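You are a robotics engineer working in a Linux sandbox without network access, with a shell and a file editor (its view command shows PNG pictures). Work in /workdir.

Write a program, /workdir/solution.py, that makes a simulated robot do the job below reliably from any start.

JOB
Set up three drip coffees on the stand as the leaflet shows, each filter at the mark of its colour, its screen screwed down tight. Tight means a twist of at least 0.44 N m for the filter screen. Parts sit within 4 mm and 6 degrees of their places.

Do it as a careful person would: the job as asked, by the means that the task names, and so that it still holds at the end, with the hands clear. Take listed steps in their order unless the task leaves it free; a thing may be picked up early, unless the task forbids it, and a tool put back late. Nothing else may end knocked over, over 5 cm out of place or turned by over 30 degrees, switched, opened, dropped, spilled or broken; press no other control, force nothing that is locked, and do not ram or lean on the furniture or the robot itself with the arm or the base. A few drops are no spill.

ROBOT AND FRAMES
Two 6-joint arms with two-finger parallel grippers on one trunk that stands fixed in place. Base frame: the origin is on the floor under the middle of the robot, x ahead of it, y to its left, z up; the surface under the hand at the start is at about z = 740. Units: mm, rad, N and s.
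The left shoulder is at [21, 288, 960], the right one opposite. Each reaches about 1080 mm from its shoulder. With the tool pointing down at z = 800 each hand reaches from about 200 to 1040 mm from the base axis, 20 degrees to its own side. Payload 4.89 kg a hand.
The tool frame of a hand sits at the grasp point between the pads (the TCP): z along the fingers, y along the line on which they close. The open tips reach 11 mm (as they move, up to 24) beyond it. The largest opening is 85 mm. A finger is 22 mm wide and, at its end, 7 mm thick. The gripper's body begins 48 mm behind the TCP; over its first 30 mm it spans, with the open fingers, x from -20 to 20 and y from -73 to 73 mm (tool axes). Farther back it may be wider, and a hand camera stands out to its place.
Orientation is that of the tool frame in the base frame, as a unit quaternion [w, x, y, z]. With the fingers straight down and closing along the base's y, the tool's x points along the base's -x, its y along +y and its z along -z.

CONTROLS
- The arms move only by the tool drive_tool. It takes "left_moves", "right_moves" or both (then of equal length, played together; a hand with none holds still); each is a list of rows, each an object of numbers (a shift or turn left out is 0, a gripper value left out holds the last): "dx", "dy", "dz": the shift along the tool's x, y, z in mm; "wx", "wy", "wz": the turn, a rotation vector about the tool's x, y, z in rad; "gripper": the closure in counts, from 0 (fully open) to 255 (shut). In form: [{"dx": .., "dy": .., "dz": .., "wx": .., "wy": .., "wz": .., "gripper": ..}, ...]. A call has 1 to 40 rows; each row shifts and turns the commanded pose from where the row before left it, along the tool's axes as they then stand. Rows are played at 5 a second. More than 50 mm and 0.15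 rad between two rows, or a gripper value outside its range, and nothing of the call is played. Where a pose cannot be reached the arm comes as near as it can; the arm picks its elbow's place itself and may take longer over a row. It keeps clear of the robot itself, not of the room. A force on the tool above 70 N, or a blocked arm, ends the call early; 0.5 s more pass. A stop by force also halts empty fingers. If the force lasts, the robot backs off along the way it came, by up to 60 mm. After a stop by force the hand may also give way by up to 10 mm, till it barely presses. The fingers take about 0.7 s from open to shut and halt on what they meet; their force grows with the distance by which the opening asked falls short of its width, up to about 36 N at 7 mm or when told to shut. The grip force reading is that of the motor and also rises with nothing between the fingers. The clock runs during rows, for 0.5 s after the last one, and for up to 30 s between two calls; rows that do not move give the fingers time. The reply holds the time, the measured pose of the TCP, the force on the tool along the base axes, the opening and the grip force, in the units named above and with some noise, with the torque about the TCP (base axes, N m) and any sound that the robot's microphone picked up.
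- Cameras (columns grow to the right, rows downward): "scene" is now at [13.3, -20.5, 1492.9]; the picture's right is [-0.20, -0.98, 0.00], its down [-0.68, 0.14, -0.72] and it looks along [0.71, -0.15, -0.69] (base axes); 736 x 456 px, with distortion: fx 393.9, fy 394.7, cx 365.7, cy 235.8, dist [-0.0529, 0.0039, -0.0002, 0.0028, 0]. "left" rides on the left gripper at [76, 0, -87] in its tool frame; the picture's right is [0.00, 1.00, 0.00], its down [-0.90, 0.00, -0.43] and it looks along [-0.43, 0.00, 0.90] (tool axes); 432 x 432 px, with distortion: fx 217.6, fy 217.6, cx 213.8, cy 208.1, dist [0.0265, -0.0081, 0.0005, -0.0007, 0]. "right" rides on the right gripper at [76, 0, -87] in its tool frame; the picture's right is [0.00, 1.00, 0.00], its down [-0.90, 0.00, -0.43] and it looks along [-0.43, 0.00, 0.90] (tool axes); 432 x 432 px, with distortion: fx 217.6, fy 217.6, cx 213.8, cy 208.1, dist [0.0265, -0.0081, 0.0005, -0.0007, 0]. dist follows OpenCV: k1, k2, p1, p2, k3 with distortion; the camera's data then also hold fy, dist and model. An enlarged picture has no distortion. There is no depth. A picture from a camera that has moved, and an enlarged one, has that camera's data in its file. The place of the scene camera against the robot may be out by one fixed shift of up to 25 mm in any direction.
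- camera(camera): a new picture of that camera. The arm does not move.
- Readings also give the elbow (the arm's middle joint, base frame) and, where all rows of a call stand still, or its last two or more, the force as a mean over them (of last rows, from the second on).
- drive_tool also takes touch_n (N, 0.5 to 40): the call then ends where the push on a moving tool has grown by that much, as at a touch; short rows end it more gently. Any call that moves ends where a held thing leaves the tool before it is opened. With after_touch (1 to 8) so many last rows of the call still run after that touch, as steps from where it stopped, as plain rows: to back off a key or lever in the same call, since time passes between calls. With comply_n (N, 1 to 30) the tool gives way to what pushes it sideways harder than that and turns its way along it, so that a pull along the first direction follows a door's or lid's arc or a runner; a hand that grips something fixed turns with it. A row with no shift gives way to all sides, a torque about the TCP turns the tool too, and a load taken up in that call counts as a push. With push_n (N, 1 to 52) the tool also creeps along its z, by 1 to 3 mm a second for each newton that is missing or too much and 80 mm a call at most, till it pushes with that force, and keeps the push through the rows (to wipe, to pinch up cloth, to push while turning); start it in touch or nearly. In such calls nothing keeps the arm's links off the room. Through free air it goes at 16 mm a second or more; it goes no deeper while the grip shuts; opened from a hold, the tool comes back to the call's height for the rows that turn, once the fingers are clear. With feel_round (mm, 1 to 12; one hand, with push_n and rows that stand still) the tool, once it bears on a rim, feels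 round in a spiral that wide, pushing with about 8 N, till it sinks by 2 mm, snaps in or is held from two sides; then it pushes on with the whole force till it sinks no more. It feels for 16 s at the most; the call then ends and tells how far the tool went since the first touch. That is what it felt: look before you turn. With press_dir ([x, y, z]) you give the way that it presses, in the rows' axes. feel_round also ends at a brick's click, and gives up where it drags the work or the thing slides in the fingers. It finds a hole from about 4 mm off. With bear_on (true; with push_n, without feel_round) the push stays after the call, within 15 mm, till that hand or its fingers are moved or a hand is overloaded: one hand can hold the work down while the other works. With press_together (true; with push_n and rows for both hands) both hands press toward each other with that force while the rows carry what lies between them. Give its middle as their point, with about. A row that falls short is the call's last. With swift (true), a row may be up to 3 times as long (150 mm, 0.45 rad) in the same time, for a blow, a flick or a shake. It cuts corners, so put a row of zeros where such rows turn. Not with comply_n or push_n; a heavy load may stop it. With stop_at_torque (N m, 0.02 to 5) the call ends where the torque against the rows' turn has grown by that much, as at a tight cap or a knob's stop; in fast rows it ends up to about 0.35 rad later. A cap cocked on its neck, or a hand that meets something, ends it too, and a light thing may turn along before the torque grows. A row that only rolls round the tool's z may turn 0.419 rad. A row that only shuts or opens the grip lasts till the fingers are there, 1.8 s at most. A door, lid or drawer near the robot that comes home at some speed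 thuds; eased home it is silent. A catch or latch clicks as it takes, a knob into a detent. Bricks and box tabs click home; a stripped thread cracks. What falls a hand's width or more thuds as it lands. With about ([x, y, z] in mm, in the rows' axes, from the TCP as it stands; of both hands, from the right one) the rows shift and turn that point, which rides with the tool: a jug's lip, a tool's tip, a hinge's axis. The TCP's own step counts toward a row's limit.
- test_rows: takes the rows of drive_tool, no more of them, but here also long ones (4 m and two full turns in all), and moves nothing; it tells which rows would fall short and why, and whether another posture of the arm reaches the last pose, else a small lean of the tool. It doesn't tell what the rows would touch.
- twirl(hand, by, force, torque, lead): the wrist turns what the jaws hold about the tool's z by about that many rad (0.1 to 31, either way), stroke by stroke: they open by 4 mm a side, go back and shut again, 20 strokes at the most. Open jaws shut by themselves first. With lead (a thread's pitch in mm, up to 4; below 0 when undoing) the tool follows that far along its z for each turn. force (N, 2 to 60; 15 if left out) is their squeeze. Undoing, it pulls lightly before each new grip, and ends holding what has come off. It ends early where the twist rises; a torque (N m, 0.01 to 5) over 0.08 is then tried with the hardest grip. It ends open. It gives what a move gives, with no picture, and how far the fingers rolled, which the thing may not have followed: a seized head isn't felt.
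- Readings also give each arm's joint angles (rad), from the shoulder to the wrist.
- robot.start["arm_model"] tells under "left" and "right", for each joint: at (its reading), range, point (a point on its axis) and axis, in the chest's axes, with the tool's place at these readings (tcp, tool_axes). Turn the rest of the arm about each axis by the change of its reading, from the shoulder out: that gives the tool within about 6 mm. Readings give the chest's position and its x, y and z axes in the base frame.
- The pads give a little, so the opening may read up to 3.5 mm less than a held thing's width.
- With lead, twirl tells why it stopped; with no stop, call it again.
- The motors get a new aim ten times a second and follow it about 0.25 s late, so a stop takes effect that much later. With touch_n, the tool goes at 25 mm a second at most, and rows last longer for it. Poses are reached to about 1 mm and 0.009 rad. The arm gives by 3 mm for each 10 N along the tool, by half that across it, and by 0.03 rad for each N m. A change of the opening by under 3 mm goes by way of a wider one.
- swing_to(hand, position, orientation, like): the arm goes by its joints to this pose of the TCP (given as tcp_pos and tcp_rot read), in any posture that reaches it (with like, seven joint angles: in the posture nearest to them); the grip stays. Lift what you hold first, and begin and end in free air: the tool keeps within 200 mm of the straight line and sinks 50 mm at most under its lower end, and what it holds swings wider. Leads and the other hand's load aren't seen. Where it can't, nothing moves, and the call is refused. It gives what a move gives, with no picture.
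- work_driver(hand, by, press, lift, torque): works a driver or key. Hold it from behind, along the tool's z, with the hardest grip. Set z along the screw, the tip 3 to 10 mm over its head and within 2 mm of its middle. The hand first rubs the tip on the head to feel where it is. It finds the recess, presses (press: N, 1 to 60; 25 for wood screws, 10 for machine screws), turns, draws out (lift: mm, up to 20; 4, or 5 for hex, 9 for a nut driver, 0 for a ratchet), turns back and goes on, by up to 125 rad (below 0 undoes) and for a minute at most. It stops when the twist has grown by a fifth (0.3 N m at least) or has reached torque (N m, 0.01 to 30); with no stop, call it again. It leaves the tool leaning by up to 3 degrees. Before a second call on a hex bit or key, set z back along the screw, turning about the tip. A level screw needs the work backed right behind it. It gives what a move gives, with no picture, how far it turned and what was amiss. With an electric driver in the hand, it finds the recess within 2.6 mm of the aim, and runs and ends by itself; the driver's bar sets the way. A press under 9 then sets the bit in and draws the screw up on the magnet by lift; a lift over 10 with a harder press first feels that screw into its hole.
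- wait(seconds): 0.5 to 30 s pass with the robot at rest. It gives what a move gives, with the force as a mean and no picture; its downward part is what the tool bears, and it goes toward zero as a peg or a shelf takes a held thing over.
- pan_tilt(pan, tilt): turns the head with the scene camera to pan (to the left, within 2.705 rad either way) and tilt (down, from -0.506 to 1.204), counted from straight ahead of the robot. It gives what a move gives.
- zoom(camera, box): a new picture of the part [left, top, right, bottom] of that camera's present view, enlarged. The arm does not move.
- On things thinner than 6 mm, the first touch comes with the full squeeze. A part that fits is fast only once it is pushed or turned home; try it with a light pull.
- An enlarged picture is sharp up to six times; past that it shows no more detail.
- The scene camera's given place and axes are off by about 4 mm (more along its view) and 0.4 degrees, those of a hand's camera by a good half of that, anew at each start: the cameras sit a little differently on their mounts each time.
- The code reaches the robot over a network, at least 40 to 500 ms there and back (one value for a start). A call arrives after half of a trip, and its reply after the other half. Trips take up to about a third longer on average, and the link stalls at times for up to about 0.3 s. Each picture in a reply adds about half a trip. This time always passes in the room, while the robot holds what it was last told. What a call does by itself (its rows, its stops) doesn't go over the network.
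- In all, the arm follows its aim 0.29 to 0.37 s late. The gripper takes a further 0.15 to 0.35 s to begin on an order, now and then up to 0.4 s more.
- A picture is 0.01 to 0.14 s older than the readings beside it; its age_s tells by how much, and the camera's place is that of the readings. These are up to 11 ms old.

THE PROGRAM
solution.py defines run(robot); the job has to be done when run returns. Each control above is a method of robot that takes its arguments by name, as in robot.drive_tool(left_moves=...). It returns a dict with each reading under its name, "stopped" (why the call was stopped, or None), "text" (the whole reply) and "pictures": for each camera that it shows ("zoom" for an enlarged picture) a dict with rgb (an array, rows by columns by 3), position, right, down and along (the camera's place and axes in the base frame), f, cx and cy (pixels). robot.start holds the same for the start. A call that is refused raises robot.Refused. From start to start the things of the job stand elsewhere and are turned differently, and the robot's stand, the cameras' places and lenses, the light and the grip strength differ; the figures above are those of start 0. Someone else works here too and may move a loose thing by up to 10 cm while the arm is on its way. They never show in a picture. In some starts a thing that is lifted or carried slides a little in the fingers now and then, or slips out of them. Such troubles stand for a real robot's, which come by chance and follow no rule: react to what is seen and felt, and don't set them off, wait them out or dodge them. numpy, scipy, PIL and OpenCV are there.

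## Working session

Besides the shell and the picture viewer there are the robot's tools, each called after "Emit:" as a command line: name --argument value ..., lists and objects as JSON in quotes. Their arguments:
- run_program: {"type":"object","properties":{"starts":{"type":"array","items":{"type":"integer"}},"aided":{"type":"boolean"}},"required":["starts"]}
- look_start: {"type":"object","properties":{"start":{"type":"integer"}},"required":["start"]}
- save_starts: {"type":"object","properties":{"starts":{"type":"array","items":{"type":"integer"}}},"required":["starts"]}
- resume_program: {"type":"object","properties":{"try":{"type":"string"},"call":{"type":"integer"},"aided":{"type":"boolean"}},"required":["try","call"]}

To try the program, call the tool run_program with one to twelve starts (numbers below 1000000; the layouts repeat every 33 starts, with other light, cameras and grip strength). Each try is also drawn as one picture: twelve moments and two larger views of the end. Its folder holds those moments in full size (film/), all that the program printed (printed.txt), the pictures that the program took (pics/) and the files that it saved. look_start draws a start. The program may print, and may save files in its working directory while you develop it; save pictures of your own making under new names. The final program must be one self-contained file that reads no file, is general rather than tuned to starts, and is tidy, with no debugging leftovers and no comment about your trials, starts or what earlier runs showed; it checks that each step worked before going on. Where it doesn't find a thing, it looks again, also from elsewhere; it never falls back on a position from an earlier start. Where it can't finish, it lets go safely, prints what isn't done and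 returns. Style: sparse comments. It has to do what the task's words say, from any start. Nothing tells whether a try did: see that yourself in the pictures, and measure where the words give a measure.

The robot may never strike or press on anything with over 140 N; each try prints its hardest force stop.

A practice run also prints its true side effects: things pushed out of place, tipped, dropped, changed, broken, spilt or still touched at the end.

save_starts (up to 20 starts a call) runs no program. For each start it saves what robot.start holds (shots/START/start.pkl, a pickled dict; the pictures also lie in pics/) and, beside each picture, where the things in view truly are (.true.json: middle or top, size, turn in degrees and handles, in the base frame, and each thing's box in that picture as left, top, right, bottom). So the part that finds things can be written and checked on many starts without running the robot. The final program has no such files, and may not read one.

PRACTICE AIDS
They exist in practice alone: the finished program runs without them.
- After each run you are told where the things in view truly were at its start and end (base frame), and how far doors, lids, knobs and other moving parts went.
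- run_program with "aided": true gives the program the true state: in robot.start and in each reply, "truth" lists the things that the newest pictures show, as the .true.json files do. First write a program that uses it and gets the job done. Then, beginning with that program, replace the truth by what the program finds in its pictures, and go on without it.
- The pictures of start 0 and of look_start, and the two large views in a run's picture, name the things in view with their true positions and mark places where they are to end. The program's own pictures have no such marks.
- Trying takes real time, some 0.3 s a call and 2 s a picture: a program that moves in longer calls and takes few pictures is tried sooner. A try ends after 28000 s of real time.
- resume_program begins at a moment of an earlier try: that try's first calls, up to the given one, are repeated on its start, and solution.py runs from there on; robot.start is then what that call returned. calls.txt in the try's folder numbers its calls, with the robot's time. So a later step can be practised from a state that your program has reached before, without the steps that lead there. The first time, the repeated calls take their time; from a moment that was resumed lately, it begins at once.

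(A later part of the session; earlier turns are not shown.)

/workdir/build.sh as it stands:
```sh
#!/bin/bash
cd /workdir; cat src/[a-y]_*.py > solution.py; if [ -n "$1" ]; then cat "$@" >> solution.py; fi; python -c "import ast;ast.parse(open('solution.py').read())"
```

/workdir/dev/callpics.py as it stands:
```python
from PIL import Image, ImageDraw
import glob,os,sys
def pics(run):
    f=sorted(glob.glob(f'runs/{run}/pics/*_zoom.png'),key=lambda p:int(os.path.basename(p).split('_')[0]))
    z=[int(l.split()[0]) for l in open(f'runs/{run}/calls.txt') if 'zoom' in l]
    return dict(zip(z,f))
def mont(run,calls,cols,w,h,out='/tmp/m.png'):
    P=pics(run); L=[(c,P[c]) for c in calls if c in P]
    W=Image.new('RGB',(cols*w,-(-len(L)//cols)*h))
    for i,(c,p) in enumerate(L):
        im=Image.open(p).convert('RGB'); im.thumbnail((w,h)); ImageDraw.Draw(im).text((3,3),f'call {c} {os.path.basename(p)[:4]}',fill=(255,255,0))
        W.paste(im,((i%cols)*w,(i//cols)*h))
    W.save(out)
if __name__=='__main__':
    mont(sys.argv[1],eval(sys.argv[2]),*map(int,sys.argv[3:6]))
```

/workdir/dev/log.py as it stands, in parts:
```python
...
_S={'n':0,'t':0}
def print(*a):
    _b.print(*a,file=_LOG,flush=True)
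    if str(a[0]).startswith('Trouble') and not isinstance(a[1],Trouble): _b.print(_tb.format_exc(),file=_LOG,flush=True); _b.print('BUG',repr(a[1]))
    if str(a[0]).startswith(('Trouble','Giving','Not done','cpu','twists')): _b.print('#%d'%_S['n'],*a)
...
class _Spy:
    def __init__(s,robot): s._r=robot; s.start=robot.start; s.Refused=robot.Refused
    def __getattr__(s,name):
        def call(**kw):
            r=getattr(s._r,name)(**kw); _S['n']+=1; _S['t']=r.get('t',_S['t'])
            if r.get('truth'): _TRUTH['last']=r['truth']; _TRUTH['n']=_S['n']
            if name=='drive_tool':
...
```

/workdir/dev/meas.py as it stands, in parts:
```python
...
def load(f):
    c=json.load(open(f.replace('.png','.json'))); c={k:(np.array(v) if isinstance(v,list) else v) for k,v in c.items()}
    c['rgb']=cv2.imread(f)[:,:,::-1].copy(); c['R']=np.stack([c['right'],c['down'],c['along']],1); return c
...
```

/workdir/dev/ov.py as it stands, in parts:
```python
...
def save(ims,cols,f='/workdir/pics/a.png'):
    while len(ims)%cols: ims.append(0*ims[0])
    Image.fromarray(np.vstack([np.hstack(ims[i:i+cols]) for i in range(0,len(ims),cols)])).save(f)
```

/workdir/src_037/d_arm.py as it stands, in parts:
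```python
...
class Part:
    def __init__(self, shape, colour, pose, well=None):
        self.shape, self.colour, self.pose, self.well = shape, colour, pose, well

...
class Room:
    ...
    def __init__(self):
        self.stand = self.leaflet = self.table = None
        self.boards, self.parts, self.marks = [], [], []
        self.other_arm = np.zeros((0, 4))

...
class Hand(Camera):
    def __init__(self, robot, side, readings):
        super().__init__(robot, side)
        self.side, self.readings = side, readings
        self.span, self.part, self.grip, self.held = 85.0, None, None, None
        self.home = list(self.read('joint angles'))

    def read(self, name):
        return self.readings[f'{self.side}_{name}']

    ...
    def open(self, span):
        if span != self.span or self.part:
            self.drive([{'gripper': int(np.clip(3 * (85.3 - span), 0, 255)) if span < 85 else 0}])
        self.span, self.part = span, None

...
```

```bash
cd /workdir && diff -r src_037 src; sed -n '/^class Camera/,/^class Hand/p' src/d_arm.py; ls runs | tail -3; python - <<'E'
p='dev/log.py'
s=open(p).read()
a="    def __init__(s,robot): s._r=robot; s.start=robot.start; s.Refused=robot.Refused\n"
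b="""    def __init__(s,robot):
        s._r=robot; s.start=dict(robot.start); s.Refused=robot.Refused; P=s.start['pictures']=dict(s.start.get('pictures') or {})
        for c in ('scene','left','right'):
            if c not in P: P[c]=robot.camera(camera=c)['pictures'][c]; _S['n']+=1
"""
assert s.count(a)==1
open(p,'w').write(s.replace(a,b))
E
./build.sh dev/log.py
```

```text
diff -r src_037/c_vision.py src/c_vision.py
223,224c223,224
< def find_fallen(picture, shape, colour, supports, count, tries):
<     """(score, pose) of likely parts of one kind that lie any way up over the given points."""
---
> def find_fallen(picture, shape, colour, supports, tries, places=0, ways=0):
>     """(score, pose) of a part that lies any way up over the given points, at its likeliest places or ways up."""
234,235c234,236
<     fits = (picture.best_fit(shape, group, group[0], ANYHOW, colour, tries, slack=4.0)
<             for group in peaks(*join(rated), 25, count))
---
>     rated.sort(key=lambda way: -way[1].max(initial=-1))
>     groups = [*peaks(*join(rated), 25, places), *(poses[:40] for poses, _ in rated[:ways] if len(poses))]
>     fits = (picture.best_fit(shape, group, group[0], ANYHOW, colour, tries, slack=4.0) for group in groups)
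diff -r src_037/e_plan.py src/e_plan.py
21c21
<         self.cost = 5 * abs(self.poise)
---
>         self.cost, self.stands = 5 * abs(self.poise), True
27c27,28
<             self.cost += 8 * left ** 2 if left < 1 else 40
---
>             self.stands = left < 1
>             self.cost += 8 * left ** 2 if self.stands else 36
77c78
<     stops, rotations = [], []
---
>     stops, rotations, tops = [], [], []
83a85
>         tops.append(rotation[:, :2] @ grip.axis * (setting and not grip.stands))
88c90,93
<     return strain(spare.min(0), roll[0], gap.min(0)), roll[0]
---
>     # What cannot be stood up in one go is laid down with its top toward the robot, and not at the table's edge.
>     tops = np.array(tops)
>     awkward = tops[..., 0] + norm(tops) * (1 + (pose[0] - room.table[0] < 110))
>     return strain(spare.min(0), roll[0], gap.min(0)) + 10 * awkward, roll[0]
diff -r src_037/f_job.py src/f_job.py
148c148
<         return best_of(find_fallen(picture, *kind, self.room.supports(4, pose[:2], 36), 1, 10))
---
>         return best_of(find_fallen(picture, *kind, self.room.supports(4, pose[:2], 36), 3, ways=24))
163c163
<             leads = [lead for picture in pictures for lead in find_fallen(picture, *kind, supports, 12, 2)]
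---
>             leads = [lead for picture in pictures for lead in find_fallen(picture, *kind, supports, 2, places=12)]
class Camera:
    def __init__(self, robot, name):
        self.robot, self.name, self.lens, self.mount = robot, name, robot.start['pictures'][name], np.zeros(6)
        self.size = np.array(self.lens['rgb'].shape[1::-1])

    def enlarge(self, slopes, width):
        """An enlarged picture round a direction; both are given as slopes from the camera's axis."""
        half = np.clip(self.lens['f'] * width / self.size.min(), 1 / 12, 1 / 2) * self.size
        bent = slopes * (1 + self.lens['dist'][0] * min(slopes @ slopes, 1))
        centre = np.clip((self.lens['cx'], self.lens['cy']) + self.lens['f'] * bent, half, self.size - half)
        reply = self.robot.zoom(camera=self.name, box=[int(v) for v in np.r_[centre - half, centre + half]])
        return Picture(reply['pictures']['zoom'], self.mount)

    def picture(self, point, radius):
        """An enlarged picture of all within a radius of the point."""
        eye, axes = self.place()
        ray = (point - eye) @ axes
        depth = max(ray[2], 50)
        return self.enlarge(ray[:2] / depth, radius * norm(ray) / depth ** 2)

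    def close_up(self, shape, pose, margin=12):
        return self.picture(pose[:3], np.hypot(shape.radius, shape.height / 2) + margin)

    def hidden(self, point, balls):
        eye = self.place()[0]
        return (norm(np.cross(unit(point - eye), balls[:, :3] - eye)) < balls[:, 3] + 3).any()


class Head(Camera):
    def __init__(self, robot):
        super().__init__(robot, 'scene')
        self.pictures = []

    def place(self):
        return self.pictures[0].eye, self.pictures[0].axes

    def overview(self):
        """The whole table, then its thirds."""
        self.robot.pan_tilt(pan=0.0, tilt=0.72)
        self.pictures = [self.enlarge(np.array(slopes), width) for slopes, width in (
            ((0.07, -0.04), 0.452), ((-0.26, 0), 0.217), ((0.08, 0), 0.217), ((0.42, 0), 0.217))]
        return self.pictures

    def correct(self, shift):
        """Takes note that the camera is so far from where it is said to be."""
        self.mount[:3] += shift @ self.place()[1]
        for picture in self.pictures:
            picture.remount(self.mount)


class Hand(Camera):
038_start122
038_start123
039_start115
```

Emit:
resume_program --try "038_start115" --call 57 --aided true

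```text
start 115: the program ran to its end; ended at 1800 s after 1076 calls; force stops 0; side effects: none; picture: runs/040_start115/film.png
truly, at the start (base frame, mm): coffee stand middle [883.0, -71.0, 752.0], turned -91.0 degrees; milk glass middle [935.0, 155.0, 784.0], turned 91.0 degrees; red drip saucer middle [778.0, 238.0, 757.0], turned -91.0 degrees; red filter cup middle [789.0, -282.0, 773.0], turned 169.0 degrees; red filter lid middle [872.0, -500.0, 766.0], turned -84.0 degrees; milk glass middle [946.0, 284.0, 784.0], turned 120.0 degrees; gold drip saucer middle [729.0, 59.0, 752.0], turned 93.0 degrees; gold filter cup middle [954.0, -270.0, 773.0], turned -96.0 degrees; gold filter lid middle [796.0, -386.0, 766.0], turned -6.0 degrees; milk glass middle [1048.0, 282.0, 776.0], turned 82.0 degrees; blue drip saucer middle [820.0, 374.0, 757.0], turned 164.0 degrees; blue filter cup middle [976.0, -474.0, 773.0], turned -27.0 degrees; blue filter lid middle [703.0, -117.0, 758.0], turned -51.0 degrees; filter screen middle [870.0, -301.0, 769.0], turned 178.0 degrees; filter screen middle [888.0, -369.0, 769.0], turned 172.0 degrees; filter screen middle [703.0, -409.0, 761.0], turned 107.0 degrees
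truly, at the end (base frame, mm): coffee stand middle [856.0, -71.0, 752.0], turned -82.0 degrees; milk glass middle [852.0, 23.0, 788.0], turned -176.0 degrees; red drip saucer middle [851.0, 24.0, 827.0], turned -106.0 degrees; red filter cup middle [851.0, 24.0, 852.0], turned -176.0 degrees; red filter lid middle [850.0, 24.0, 889.0], turned -54.0 degrees; milk glass middle [863.0, -69.0, 788.0], turned 118.0 degrees; gold drip saucer middle [863.0, -70.0, 827.0], turned 95.0 degrees; gold filter cup middle [864.0, -70.0, 852.0], turned -72.0 degrees; gold filter lid middle [863.0, -70.0, 889.0], turned 26.0 degrees; milk glass middle [877.0, -162.0, 788.0], turned 37.0 degrees; blue drip saucer middle [877.0, -162.0, 827.0], turned 117.0 degrees; blue filter cup middle [876.0, -162.0, 852.0], turned -14.0 degrees; blue filter lid middle [876.0, -164.0, 889.0], turned -54.0 degrees
#118 Trouble: the glass is not where it was
#259 Trouble: the fingers missed the gold saucer
#286 Trouble: the fingers missed the gold saucer
#311 Trouble: the fingers missed the gold saucer
#333 Trouble: the fingers missed the gold saucer
#1076 twists [[0.59], [0.56], [0.64]]
#1076 cpu 92 s, real 1119 s, robot 1800 s, peak 284 MB
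```

```bash
cd /workdir && awk '/PICK gold saucer/{c++} c<7' runs/040_start115/log.txt | sed -n '1,/PLACE gold saucer/p' | grep -E "PICK|PLACE|Trouble|carry|PUT_RIGHT|MAKE_WAY|  truth|close|gold saucer|refine LOOSE glass|locate left" | grep -v "  loose" | cut -c1-165 | head -100
```

```text
  truth [('milk glass', [978.0, 241.0, 773.0], 88)]
  truth [('milk glass', [978.0, 241.0, 773.0], 88)]
  195/  40 #34 carry glass cost 10.7 2
  195/  40 #34 PICK glass [1043.  281.  781.] left head 345 lean 30 
  #40 refine LOOSE glass 0.93 [1048.2  281.5  775.9] moved [-0.1 -0.1 -0.6] tilt 0.4 truth d=[ 0.2 -0.5 -0.1] tilt 0
    close left 56 True 54.9
  217/  50 #44 PLACE glass [ 876.1 -163.3  788. ] 2 head 300
  #73 refine LOOSE glass 0.85 [ 876.4 -163.5  788. ] moved [ 0.3 -0.2  0. ] tilt 0.4 truth d=[ 0.4 -0.5  0. ] tilt 0
  253/  72 #73 carry glass cost 6.9 1
  253/  72 #73 PICK glass [945. 284. 782.] left head 300 lean 10 
  #78 refine LOOSE glass 0.91 [945.6 283.2 784. ] moved [0.1 0.  0.4] tilt 0.1 truth d=[-0.4 -0.8 -0. ] tilt 0
    close left 56 True 55.3
  268/  79 #82 PLACE glass [863.3 -70.2 788. ] 1 head 300
  #97 refine LOOSE glass 0.84 [863.4 -70.4 788.4] moved [ 0.3 -0.1  0.4] tilt 0.2 truth d=[-0.6 -0.4  0.4] tilt 0
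  288/  92 #97 carry glass cost 4.2 0
  288/  92 #97 PICK glass [968. 240. 781.] left head 285 lean 0 
  #102 refine LOOSE glass 0.28 [962.2 242.4 776.2] moved [-6.3  2.9 -4.5] tilt 7.5 truth d=[-15.8   1.4   3.2] tilt 88
  #103 locate left glass tint from [968. 240. 781.] 0.64 ([977.5, 240.8, 773.4], 'tilt 87') truth d=[-0.5 -0.2  0.4] tilt 88
  294/  97 #103 PUT_RIGHT
  294/  97 #103 carry glass cost 50.2 None
  294/  97 #103 PICK glass [978. 241. 773.] left head 225 lean -138 broad
  #106 refine LOOSE glass 0.82 [979.4 242.  773.5] moved [1.9 1.3 0.1] tilt 88.0 truth d=[1.4 1.  0.5] tilt 88
    close left 54 True 53.0
  311/ 104 #110 PLACE glass [804.7 128.8 784. ] None head 60
  #117 refine LOOSE glass 0.22 [809.5 137.2 789.1] moved [4.8 8.3 5.1] tilt 18.8 truth d=[ 5.5  9.2 15.1] tilt 87
  #118 locate left glass tint from [805. 129. 784.] 0.36 ([803.6, 126.6, 774.2], 'tilt 84') truth d=[-0.4 -1.4  0.2] tilt 87
Trouble: the glass is not where it was
  truth [('milk glass', [804.0, 128.0, 774.0], 87)]
  #138 refine LOOSE glass 0.79 [864.7 -69.5 787.9] moved [ 1.3  0.9 -0.1] tilt 0.3 truth d=[ 0.7  0.5 -0.1] tilt 0
  #140 refine LOOSE glass 0.79 [ 877.7 -162.9  787.5] moved [ 1.6  0.8 -0.5] tilt 0.3 truth d=[ 1.7  0.1 -0.5] tilt 0
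  truth [('milk glass', [804.0, 128.0, 774.0], 87)]
  366/ 159 #140 PUT_RIGHT
  366/ 160 #140 carry glass cost 7.9 None
  366/ 160 #140 PICK glass [805. 130. 772.] left head 60 lean -34 broad
  #145 refine LOOSE glass 0.74 [804.1 127.3 772.8] moved [-1.1 -2.6  0.5] tilt 86.3 truth d=[ 0.1 -0.7 -1.2] tilt 87
    close left 54 True 54.1
  388/ 168 #149 PLACE glass [904.7 203.8 784. ] None head 105
  #156 refine LOOSE glass 0.67 [904.5 205.7 784.4] moved [-0.3  1.8  0.4] tilt 0.2 truth d=[ 0.5 -0.3  0.4] tilt 0
  400/ 175 #156 carry glass cost 4.4 0
  400/ 175 #156 PICK glass [905. 205. 784.] left head 270 lean 0 
  #160 refine LOOSE glass 0.83 [903.6 206.1 783.9] moved [0.  0.  0.5] tilt 0.2 truth d=[-0.4  0.1 -0.1] tilt 0
    close left 56 True 54.2
  417/ 182 #164 PLACE glass [850.3  22.8 788. ] 0 head 255
  #184 refine LOOSE glass 0.77 [851.   23.2 788. ] moved [1.  0.3 0. ] tilt 0.2 truth d=[-0.   0.2  0. ] tilt 0
  440/ 196 #184 carry blue saucer cost 9.4 2
  440/ 196 #184 PICK blue saucer [823. 375. 755.] left head 345 lean 30 
    close left 80 True 79.8
  460/ 205 #197 PLACE blue saucer [ 877.3 -162.8  826.5] 2 head 300
  #200 refine LOOSE glass 0.84 [ 876.  -163.8  787.9] moved [-1.3 -1.  -0.1] tilt 0.4 truth d=[ 0.  -0.8 -0.1] tilt 0
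  490/ 226 #220 carry red saucer cost 4.4 0
  490/ 226 #220 PICK red saucer [778. 238. 757.] left head 60 lean 0 
    close left 80 True 80.0
  513/ 236 #232 PLACE red saucer [851.   23.2 826.5] 0 head 45
  #236 refine LOOSE glass 0.81 [851.2  22.  787.7] moved [ 0.2 -1.2 -0.3] tilt 0.5 truth d=[ 0.2 -1.  -0.3] tilt 0
  531/ 250 #246 carry gold saucer cost 4.2 1
  531/ 250 #246 PICK gold saucer [727.  58. 755.] right head 195 lean 0 
  #251 refine LOOSE gold saucer 0.94 [730.   59.3 752.2] moved [ 0.6  0.3 -0.3] tilt 6.5 truth d=[1.  0.3 0.2] tilt 7
  #251 refine LEVEL gold saucer 0.67 [730.3  58.5 748.2] moved [ 0.3 -0.7 -4.1] tilt 0.6 truth d=[ 1.3 -0.5 -3.8] tilt 7
Trouble: the fingers missed the gold saucer
  truth []
  #272 refine LOOSE glass 0.89 [864.7 -69.5 787.6] moved [ 0.3  0.  -0.4] tilt 0.1 truth d=[ 0.7  0.5 -0.4] tilt 0
  truth []
  580/ 279 #274 carry gold saucer cost 4.2 1
  580/ 279 #274 PICK gold saucer [727.  58. 754.] right head 195 lean 0 
  #278 refine LOOSE gold saucer 0.94 [730.1  59.1 752.2] moved [ 0.5  0.3 -0.2] tilt 6.5 truth d=[1.1 0.1 0.2] tilt 7
  #278 refine LEVEL gold saucer 0.66 [730.2  58.2 748.4] moved [ 0.1 -0.9 -3.8] tilt 0.5 truth d=[ 1.2 -0.8 -3.6] tilt 7
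Trouble: the fingers missed the gold saucer
  truth []
  #298 refine LOOSE glass 0.90 [864.7 -69.9 787.6] moved [ 0.  -0.4 -0.4] tilt 0.2 truth d=[ 0.7  0.1 -0.4] tilt 0
  truth []
  622/ 306 #300 carry gold saucer cost 4.3 1
  622/ 306 #300 PICK gold saucer [728.  58. 754.] right head 165 lean 0 
  #304 refine LOOSE gold saucer 0.95 [731.2  58.8 752.4] moved [ 0.5  0.  -0.1] tilt 6.8 truth d=[ 1.2 -0.2  0.4] tilt 7
  #304 refine LEVEL gold saucer 0.71 [731.3  58.2 750.4] moved [ 0.1 -0.6 -2. ] tilt 1.4 truth d=[ 1.3 -0.8 -1.6] tilt 7
Trouble: the fingers missed the gold saucer
  truth []
  #323 refine LOOSE glass 0.83 [864.8 -69.6 787.7] moved [ 0.   0.3 -0.3] tilt 0.2 truth d=[ 0.8  0.4 -0.3] tilt 0
  truth []
  663/ 331 #325 carry gold saucer cost 4.3 1
  663/ 332 #325 PICK gold saucer [730.  57. 754.] right head 210 lean 0 
  #328 refine LOOSE gold saucer 0.94 [732.6  57.7 752.2] moved [ 0.6  0.5 -0.8] tilt 6.8 truth d=[ 0.6 -0.3  0.2] tilt 7
  #328 refine LEVEL gold saucer 0.67 [732.4  57.4 752.4] moved [-0.2 -0.3  0.3] tilt 0.7 truth d=[ 0.4 -0.6  0.4] tilt 7
Trouble: the fingers missed the gold saucer
  truth []
  #345 refine LOOSE glass 0.89 [864.7 -69.7 787.7] moved [ 0.   0.  -0.3] tilt 0.2 truth d=[ 0.7  0.3 -0.3] tilt 0
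  truth []
  699/ 354 #347 carry gold saucer cost 3.6 None
  699/ 354 #347 PICK gold saucer [730.  57. 754.] left head 195 lean 0 
  #352 refine LOOSE gold saucer 0.93 [732.1  57.6 752.3] moved [ 0.5  0.5 -0.2] tilt 6.4 truth d=[ 0.1 -0.4  0.3] tilt 7
  #352 refine LEVEL gold saucer 0.69 [732.5  56.9 748.4] moved [ 0.4 -0.7 -3.8] tilt 0.5 truth d=[ 0.5 -1.1 -3.6] tilt 7
    close left 80 True 78.2
  722/ 364 #361 PLACE gold saucer [804.7 178.8 757.5] None head 210
```

```bash
cd /workdir && grep "  mount" runs/040_start115/log.txt | cut -c1-170; grep -A9 "PICK gold saucer" runs/040_start115/log.txt | grep -E "PICK|aim|feel|close" | cut -c1-140; echo; echo "all earlier misses by touch:"; grep -h -B1 "Trouble: the fingers missed" runs/02[4-9]*/log.txt runs/03*/log.txt | grep -v "^--" | paste - - | cut -c1-150; python dev/callpics.py 040_start115 "[307,308,361,385,409]" 5 330 330; grep -c . runs/040_start115/calls.txt; head -3 runs/040_start115/calls.txt; ls runs/040_start115/pics | head -8; sed -n '/def hand_balls/,/^def /p;/def tip_length/,/^def /p' src/d_arm.py; sed -n '/    def clearance/,/    def judge/p' src/d_arm.py
```

```text
  mount [ 1.6  -1.85  1.7 ] [ 0.   -0.02  0.23] stand [855.21 -71.32] 277.84 4 truth d=[ 0.2 -0.3  0. ] tilt 0
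  mount [1.11 0.79 1.65] [-0.06  0.2   0.16] stand [855.52 -71.2 ] 277.82 4 truth d=[ 0.5 -0.2  0. ] tilt 0
  531/ 250 #246 PICK gold saucer [727.  58. 755.] right head 195 lean 0 
    aim [ 0.23 -0.35]
    #258 feel right True short [-1.  -1.6 17. ] F [-0.3, 0.8, 1.4]
  580/ 279 #274 PICK gold saucer [727.  58. 754.] right head 195 lean 0 
    aim [ 0.04 -0.25]
    #285 feel right True short [-1.2 -1.7 18. ] F [0.5, -0.1, 1.6]
  622/ 306 #300 PICK gold saucer [728.  58. 754.] right head 165 lean 0 
    aim [ 0.22 -0.09]
    #310 feel right True short [-0.9 -1.4 17.8] F [0.3, -0.7, 1.4]
  663/ 332 #325 PICK gold saucer [730.  57. 754.] right head 210 lean 0 
    aim [-0.05  0.21]
    #332 feel right True short [-1.  -1.5 17.8] F [0.4, -0.6, 2.0]
  699/ 354 #347 PICK gold saucer [730.  57. 754.] left head 195 lean 0 
    aim [-0.82 -0.18]
    #359 feel left False short [-0.7 -0.7 -1.6] F [0.5, 0.3, -0.3]
    close left 80 True 78.2
  736/ 374 #373 PICK gold saucer [805. 180. 758.] left head 315 lean 20 
    aim [0.3  0.01]
    #381 feel left False short [-0.5  1.  -0.7] F [0.0, -0.4, -0.4]
    close left 80 True 79.6

all earlier misses by touch:
    close right 56 False 0.0	Trouble: the fingers missed the red cup
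    close right 80 False 0.2	Trouble: the fingers missed the gold saucer
    close right 18 False 0.1	Trouble: the fingers missed the red lid
    close right 16 False 0.0	Trouble: the fingers missed the screen
    #128 feel left True short [-0.5 -1.4  1.3] F [0.1, 0.6, 0.0]	Trouble: the fingers missed the blue saucer
1133
1 2.7 s drive_tool
2 5.5 s drive_tool
3 6.7 s pan_tilt
076_scene.json
076_scene.png
077_left.json
077_left.png
078_right.json
078_right.png
080_zoom.json
080_zoom.png
def tip_length(opening):
    return np.sqrt(57.5 ** 2 - (opening / 2 - 5.5) ** 2) - 33


@lru_cache(maxsize=None)
def hand_balls(opening):
def hand_balls(opening):
    """The hand as balls (x, y, z, radius) in the tool frame."""
    y, tip = opening / 2, tip_length(opening)
    upper, lower = np.array([55 + opening / 12, -63.5 - 0.28 * opening]), np.array([y + 25.7, tip - 51])
    finger = [(8, y + 3.5, tip - back, 3.5) for back in (3, 14, 25, 35)] + [
        (4, y + 10, tip - 11, 4), (4, y + 10, tip - 22, 4), (6, y + 15, tip - 38, 8),
        (12, y + 7.7, tip - 44.5, 7.5), (13, y / 2 + 10.5, tip / 2 - 61, 6.5),
        (9, *lower, 7), (9, *(lower + upper) / 2, 8), (9, *upper, 8)]
    body = [(0, 14, -84, 24), (0, -14, -84, 24), (0, 0, -108, 40), (0, 0, -145, 42), (0, 0, -190, 45),
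            (82, 0, -100, 27), (55, 0, -118, 14)] + [(-38, side, z, 15) for side in (-8, 8) for z in (-78, -100)]
    return np.array([(i * x, j * y, z, r) for x, y, z, r in finger for i in (-1, 1) for j in (-1, 1)] + body)


def posture(side, position, rotation):
    def clearance(self, balls, skip=(), flat_things=True):
        """The least gap between each set of balls and the things of the room, up to ROOMY."""
        x, y, z, radius = flat = np.ascontiguousarray(balls.reshape(-1, 4).T, np.float32)
        gap = np.full(len(x), ROOMY, np.float32)
        for middle, axes, half, is_round, weight in self.solids(skip, flat_things):
            (cx, cy, cz), (ex, ey, ez) = middle.tolist(), (np.abs(axes) @ half + ROOMY).tolist()
            near = np.flatnonzero((np.abs(y - cy) < ey + radius) & (np.abs(z - cz) < ez + radius)
                                  & (np.abs(x - cx) < ex + radius))
            if len(near):
                local = np.abs((flat[:3, near].T - middle) @ axes)
                if is_round:
                    local[:, 0], local[:, 1] = norm(local[:, :2]), 0
                over = local - half
                distance = norm(np.maximum(over, 0)) + np.minimum(over.max(1), 0)
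                gap[near] = np.minimum(gap[near], weight * (distance - radius[near]))
        for bx, by, bz, size in self.other_arm.tolist():
            gap = np.minimum(gap, np.sqrt((x - bx) ** 2 + (y - by) ** 2 + (z - bz) ** 2) - radius - size)
        return gap.reshape(balls.shape[:-1]).min(-1)

    def judge(self, side, position, rotation, balls, skip=()):
```

```bash
cd /workdir && python - <<'E'
from PIL import Image
W=Image.new('RGB',(864,432))
for i,n in enumerate(('077_left','078_right')): W.paste(Image.open(f'runs/040_start115/pics/{n}.png').convert('RGB'),(432*i,0))
W.resize((648,324)).save('/tmp/m.png')
import pickle,glob
o=[(round(d['left_opening']),round(d['right_opening'])) for d in (pickle.load(open(f,'rb')) for f in glob.glob('shots/*/start.pkl'))]
print(len(o),set(o))
E
```

```text
60 {(85, 85), (85, 86), (86, 85)}
```

View /tmp/m.png

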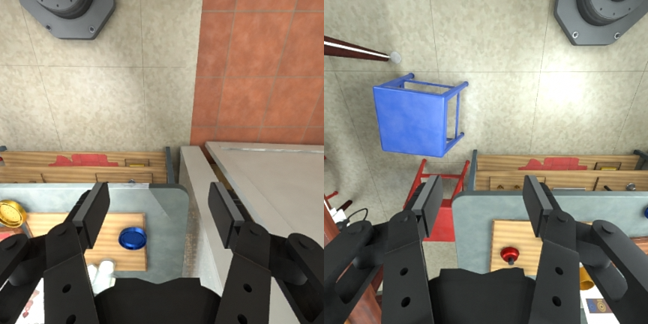

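```bash
cd /workdir && export OMP_NUM_THREADS=1 OPENBLAS_NUM_THREADS=1; python - <<'E'
p='src/d_arm.py'; s=open(p).read()
a="self.span, self.part, self.grip, self.held = 85.0, None, None, None"
assert s.count(a)==1
open(p,'w').write(s.replace(a,"self.span, self.part, self.grip, self.held = min(round(self.read('opening')), 85), None, None, None"))
E
timeout 400 python dev/sim.py runs/036_start200/room.pkl runs/036_start90/room.pkl | cut -c1-160; ./build.sh && rm -rf src_041 && cp -r src src_041 && cp solution.py cand_041.py && awk 'length>120' solution.py; grep -c "truth\|_Spy" solution.py; tail -6 solution.py
```

```text
Well 1 is set up, its screen tightened with 0.56 N m.
Well 2 is set up, its screen tightened with 0.56 N m.
Well 3 is set up, its screen tightened with 0.56 N m.
036_start200 2s cpu, robot 586 s bring_stand (-10,0,-360) gl:11 gl:5 gl:4 sa:10 sa:4 sa:6 cu:4 cu:3 cu:9 sc:4 T:11 sc:4 T:11 sc:4 T:15 li:4 li:3 li:6
Well 1 is set up, its screen tightened with 0.56 N m.
Well 2 is set up, its screen tightened with 0.56 N m.
Well 3 is set up, its screen tightened with 0.56 N m.
036_start90 2s cpu, robot 545 s gl:8 gl:8 gl:3 sa:6 sa:6 sa:7 cu:4 cu:4 cu:3 sc:5 T:15 sc:3 T:12 sc:4 T:10 li:5 li:5 li:3
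0

def run(robot):
    job = Job(robot)
    job.work()
    job.leave()
    job.report()
```

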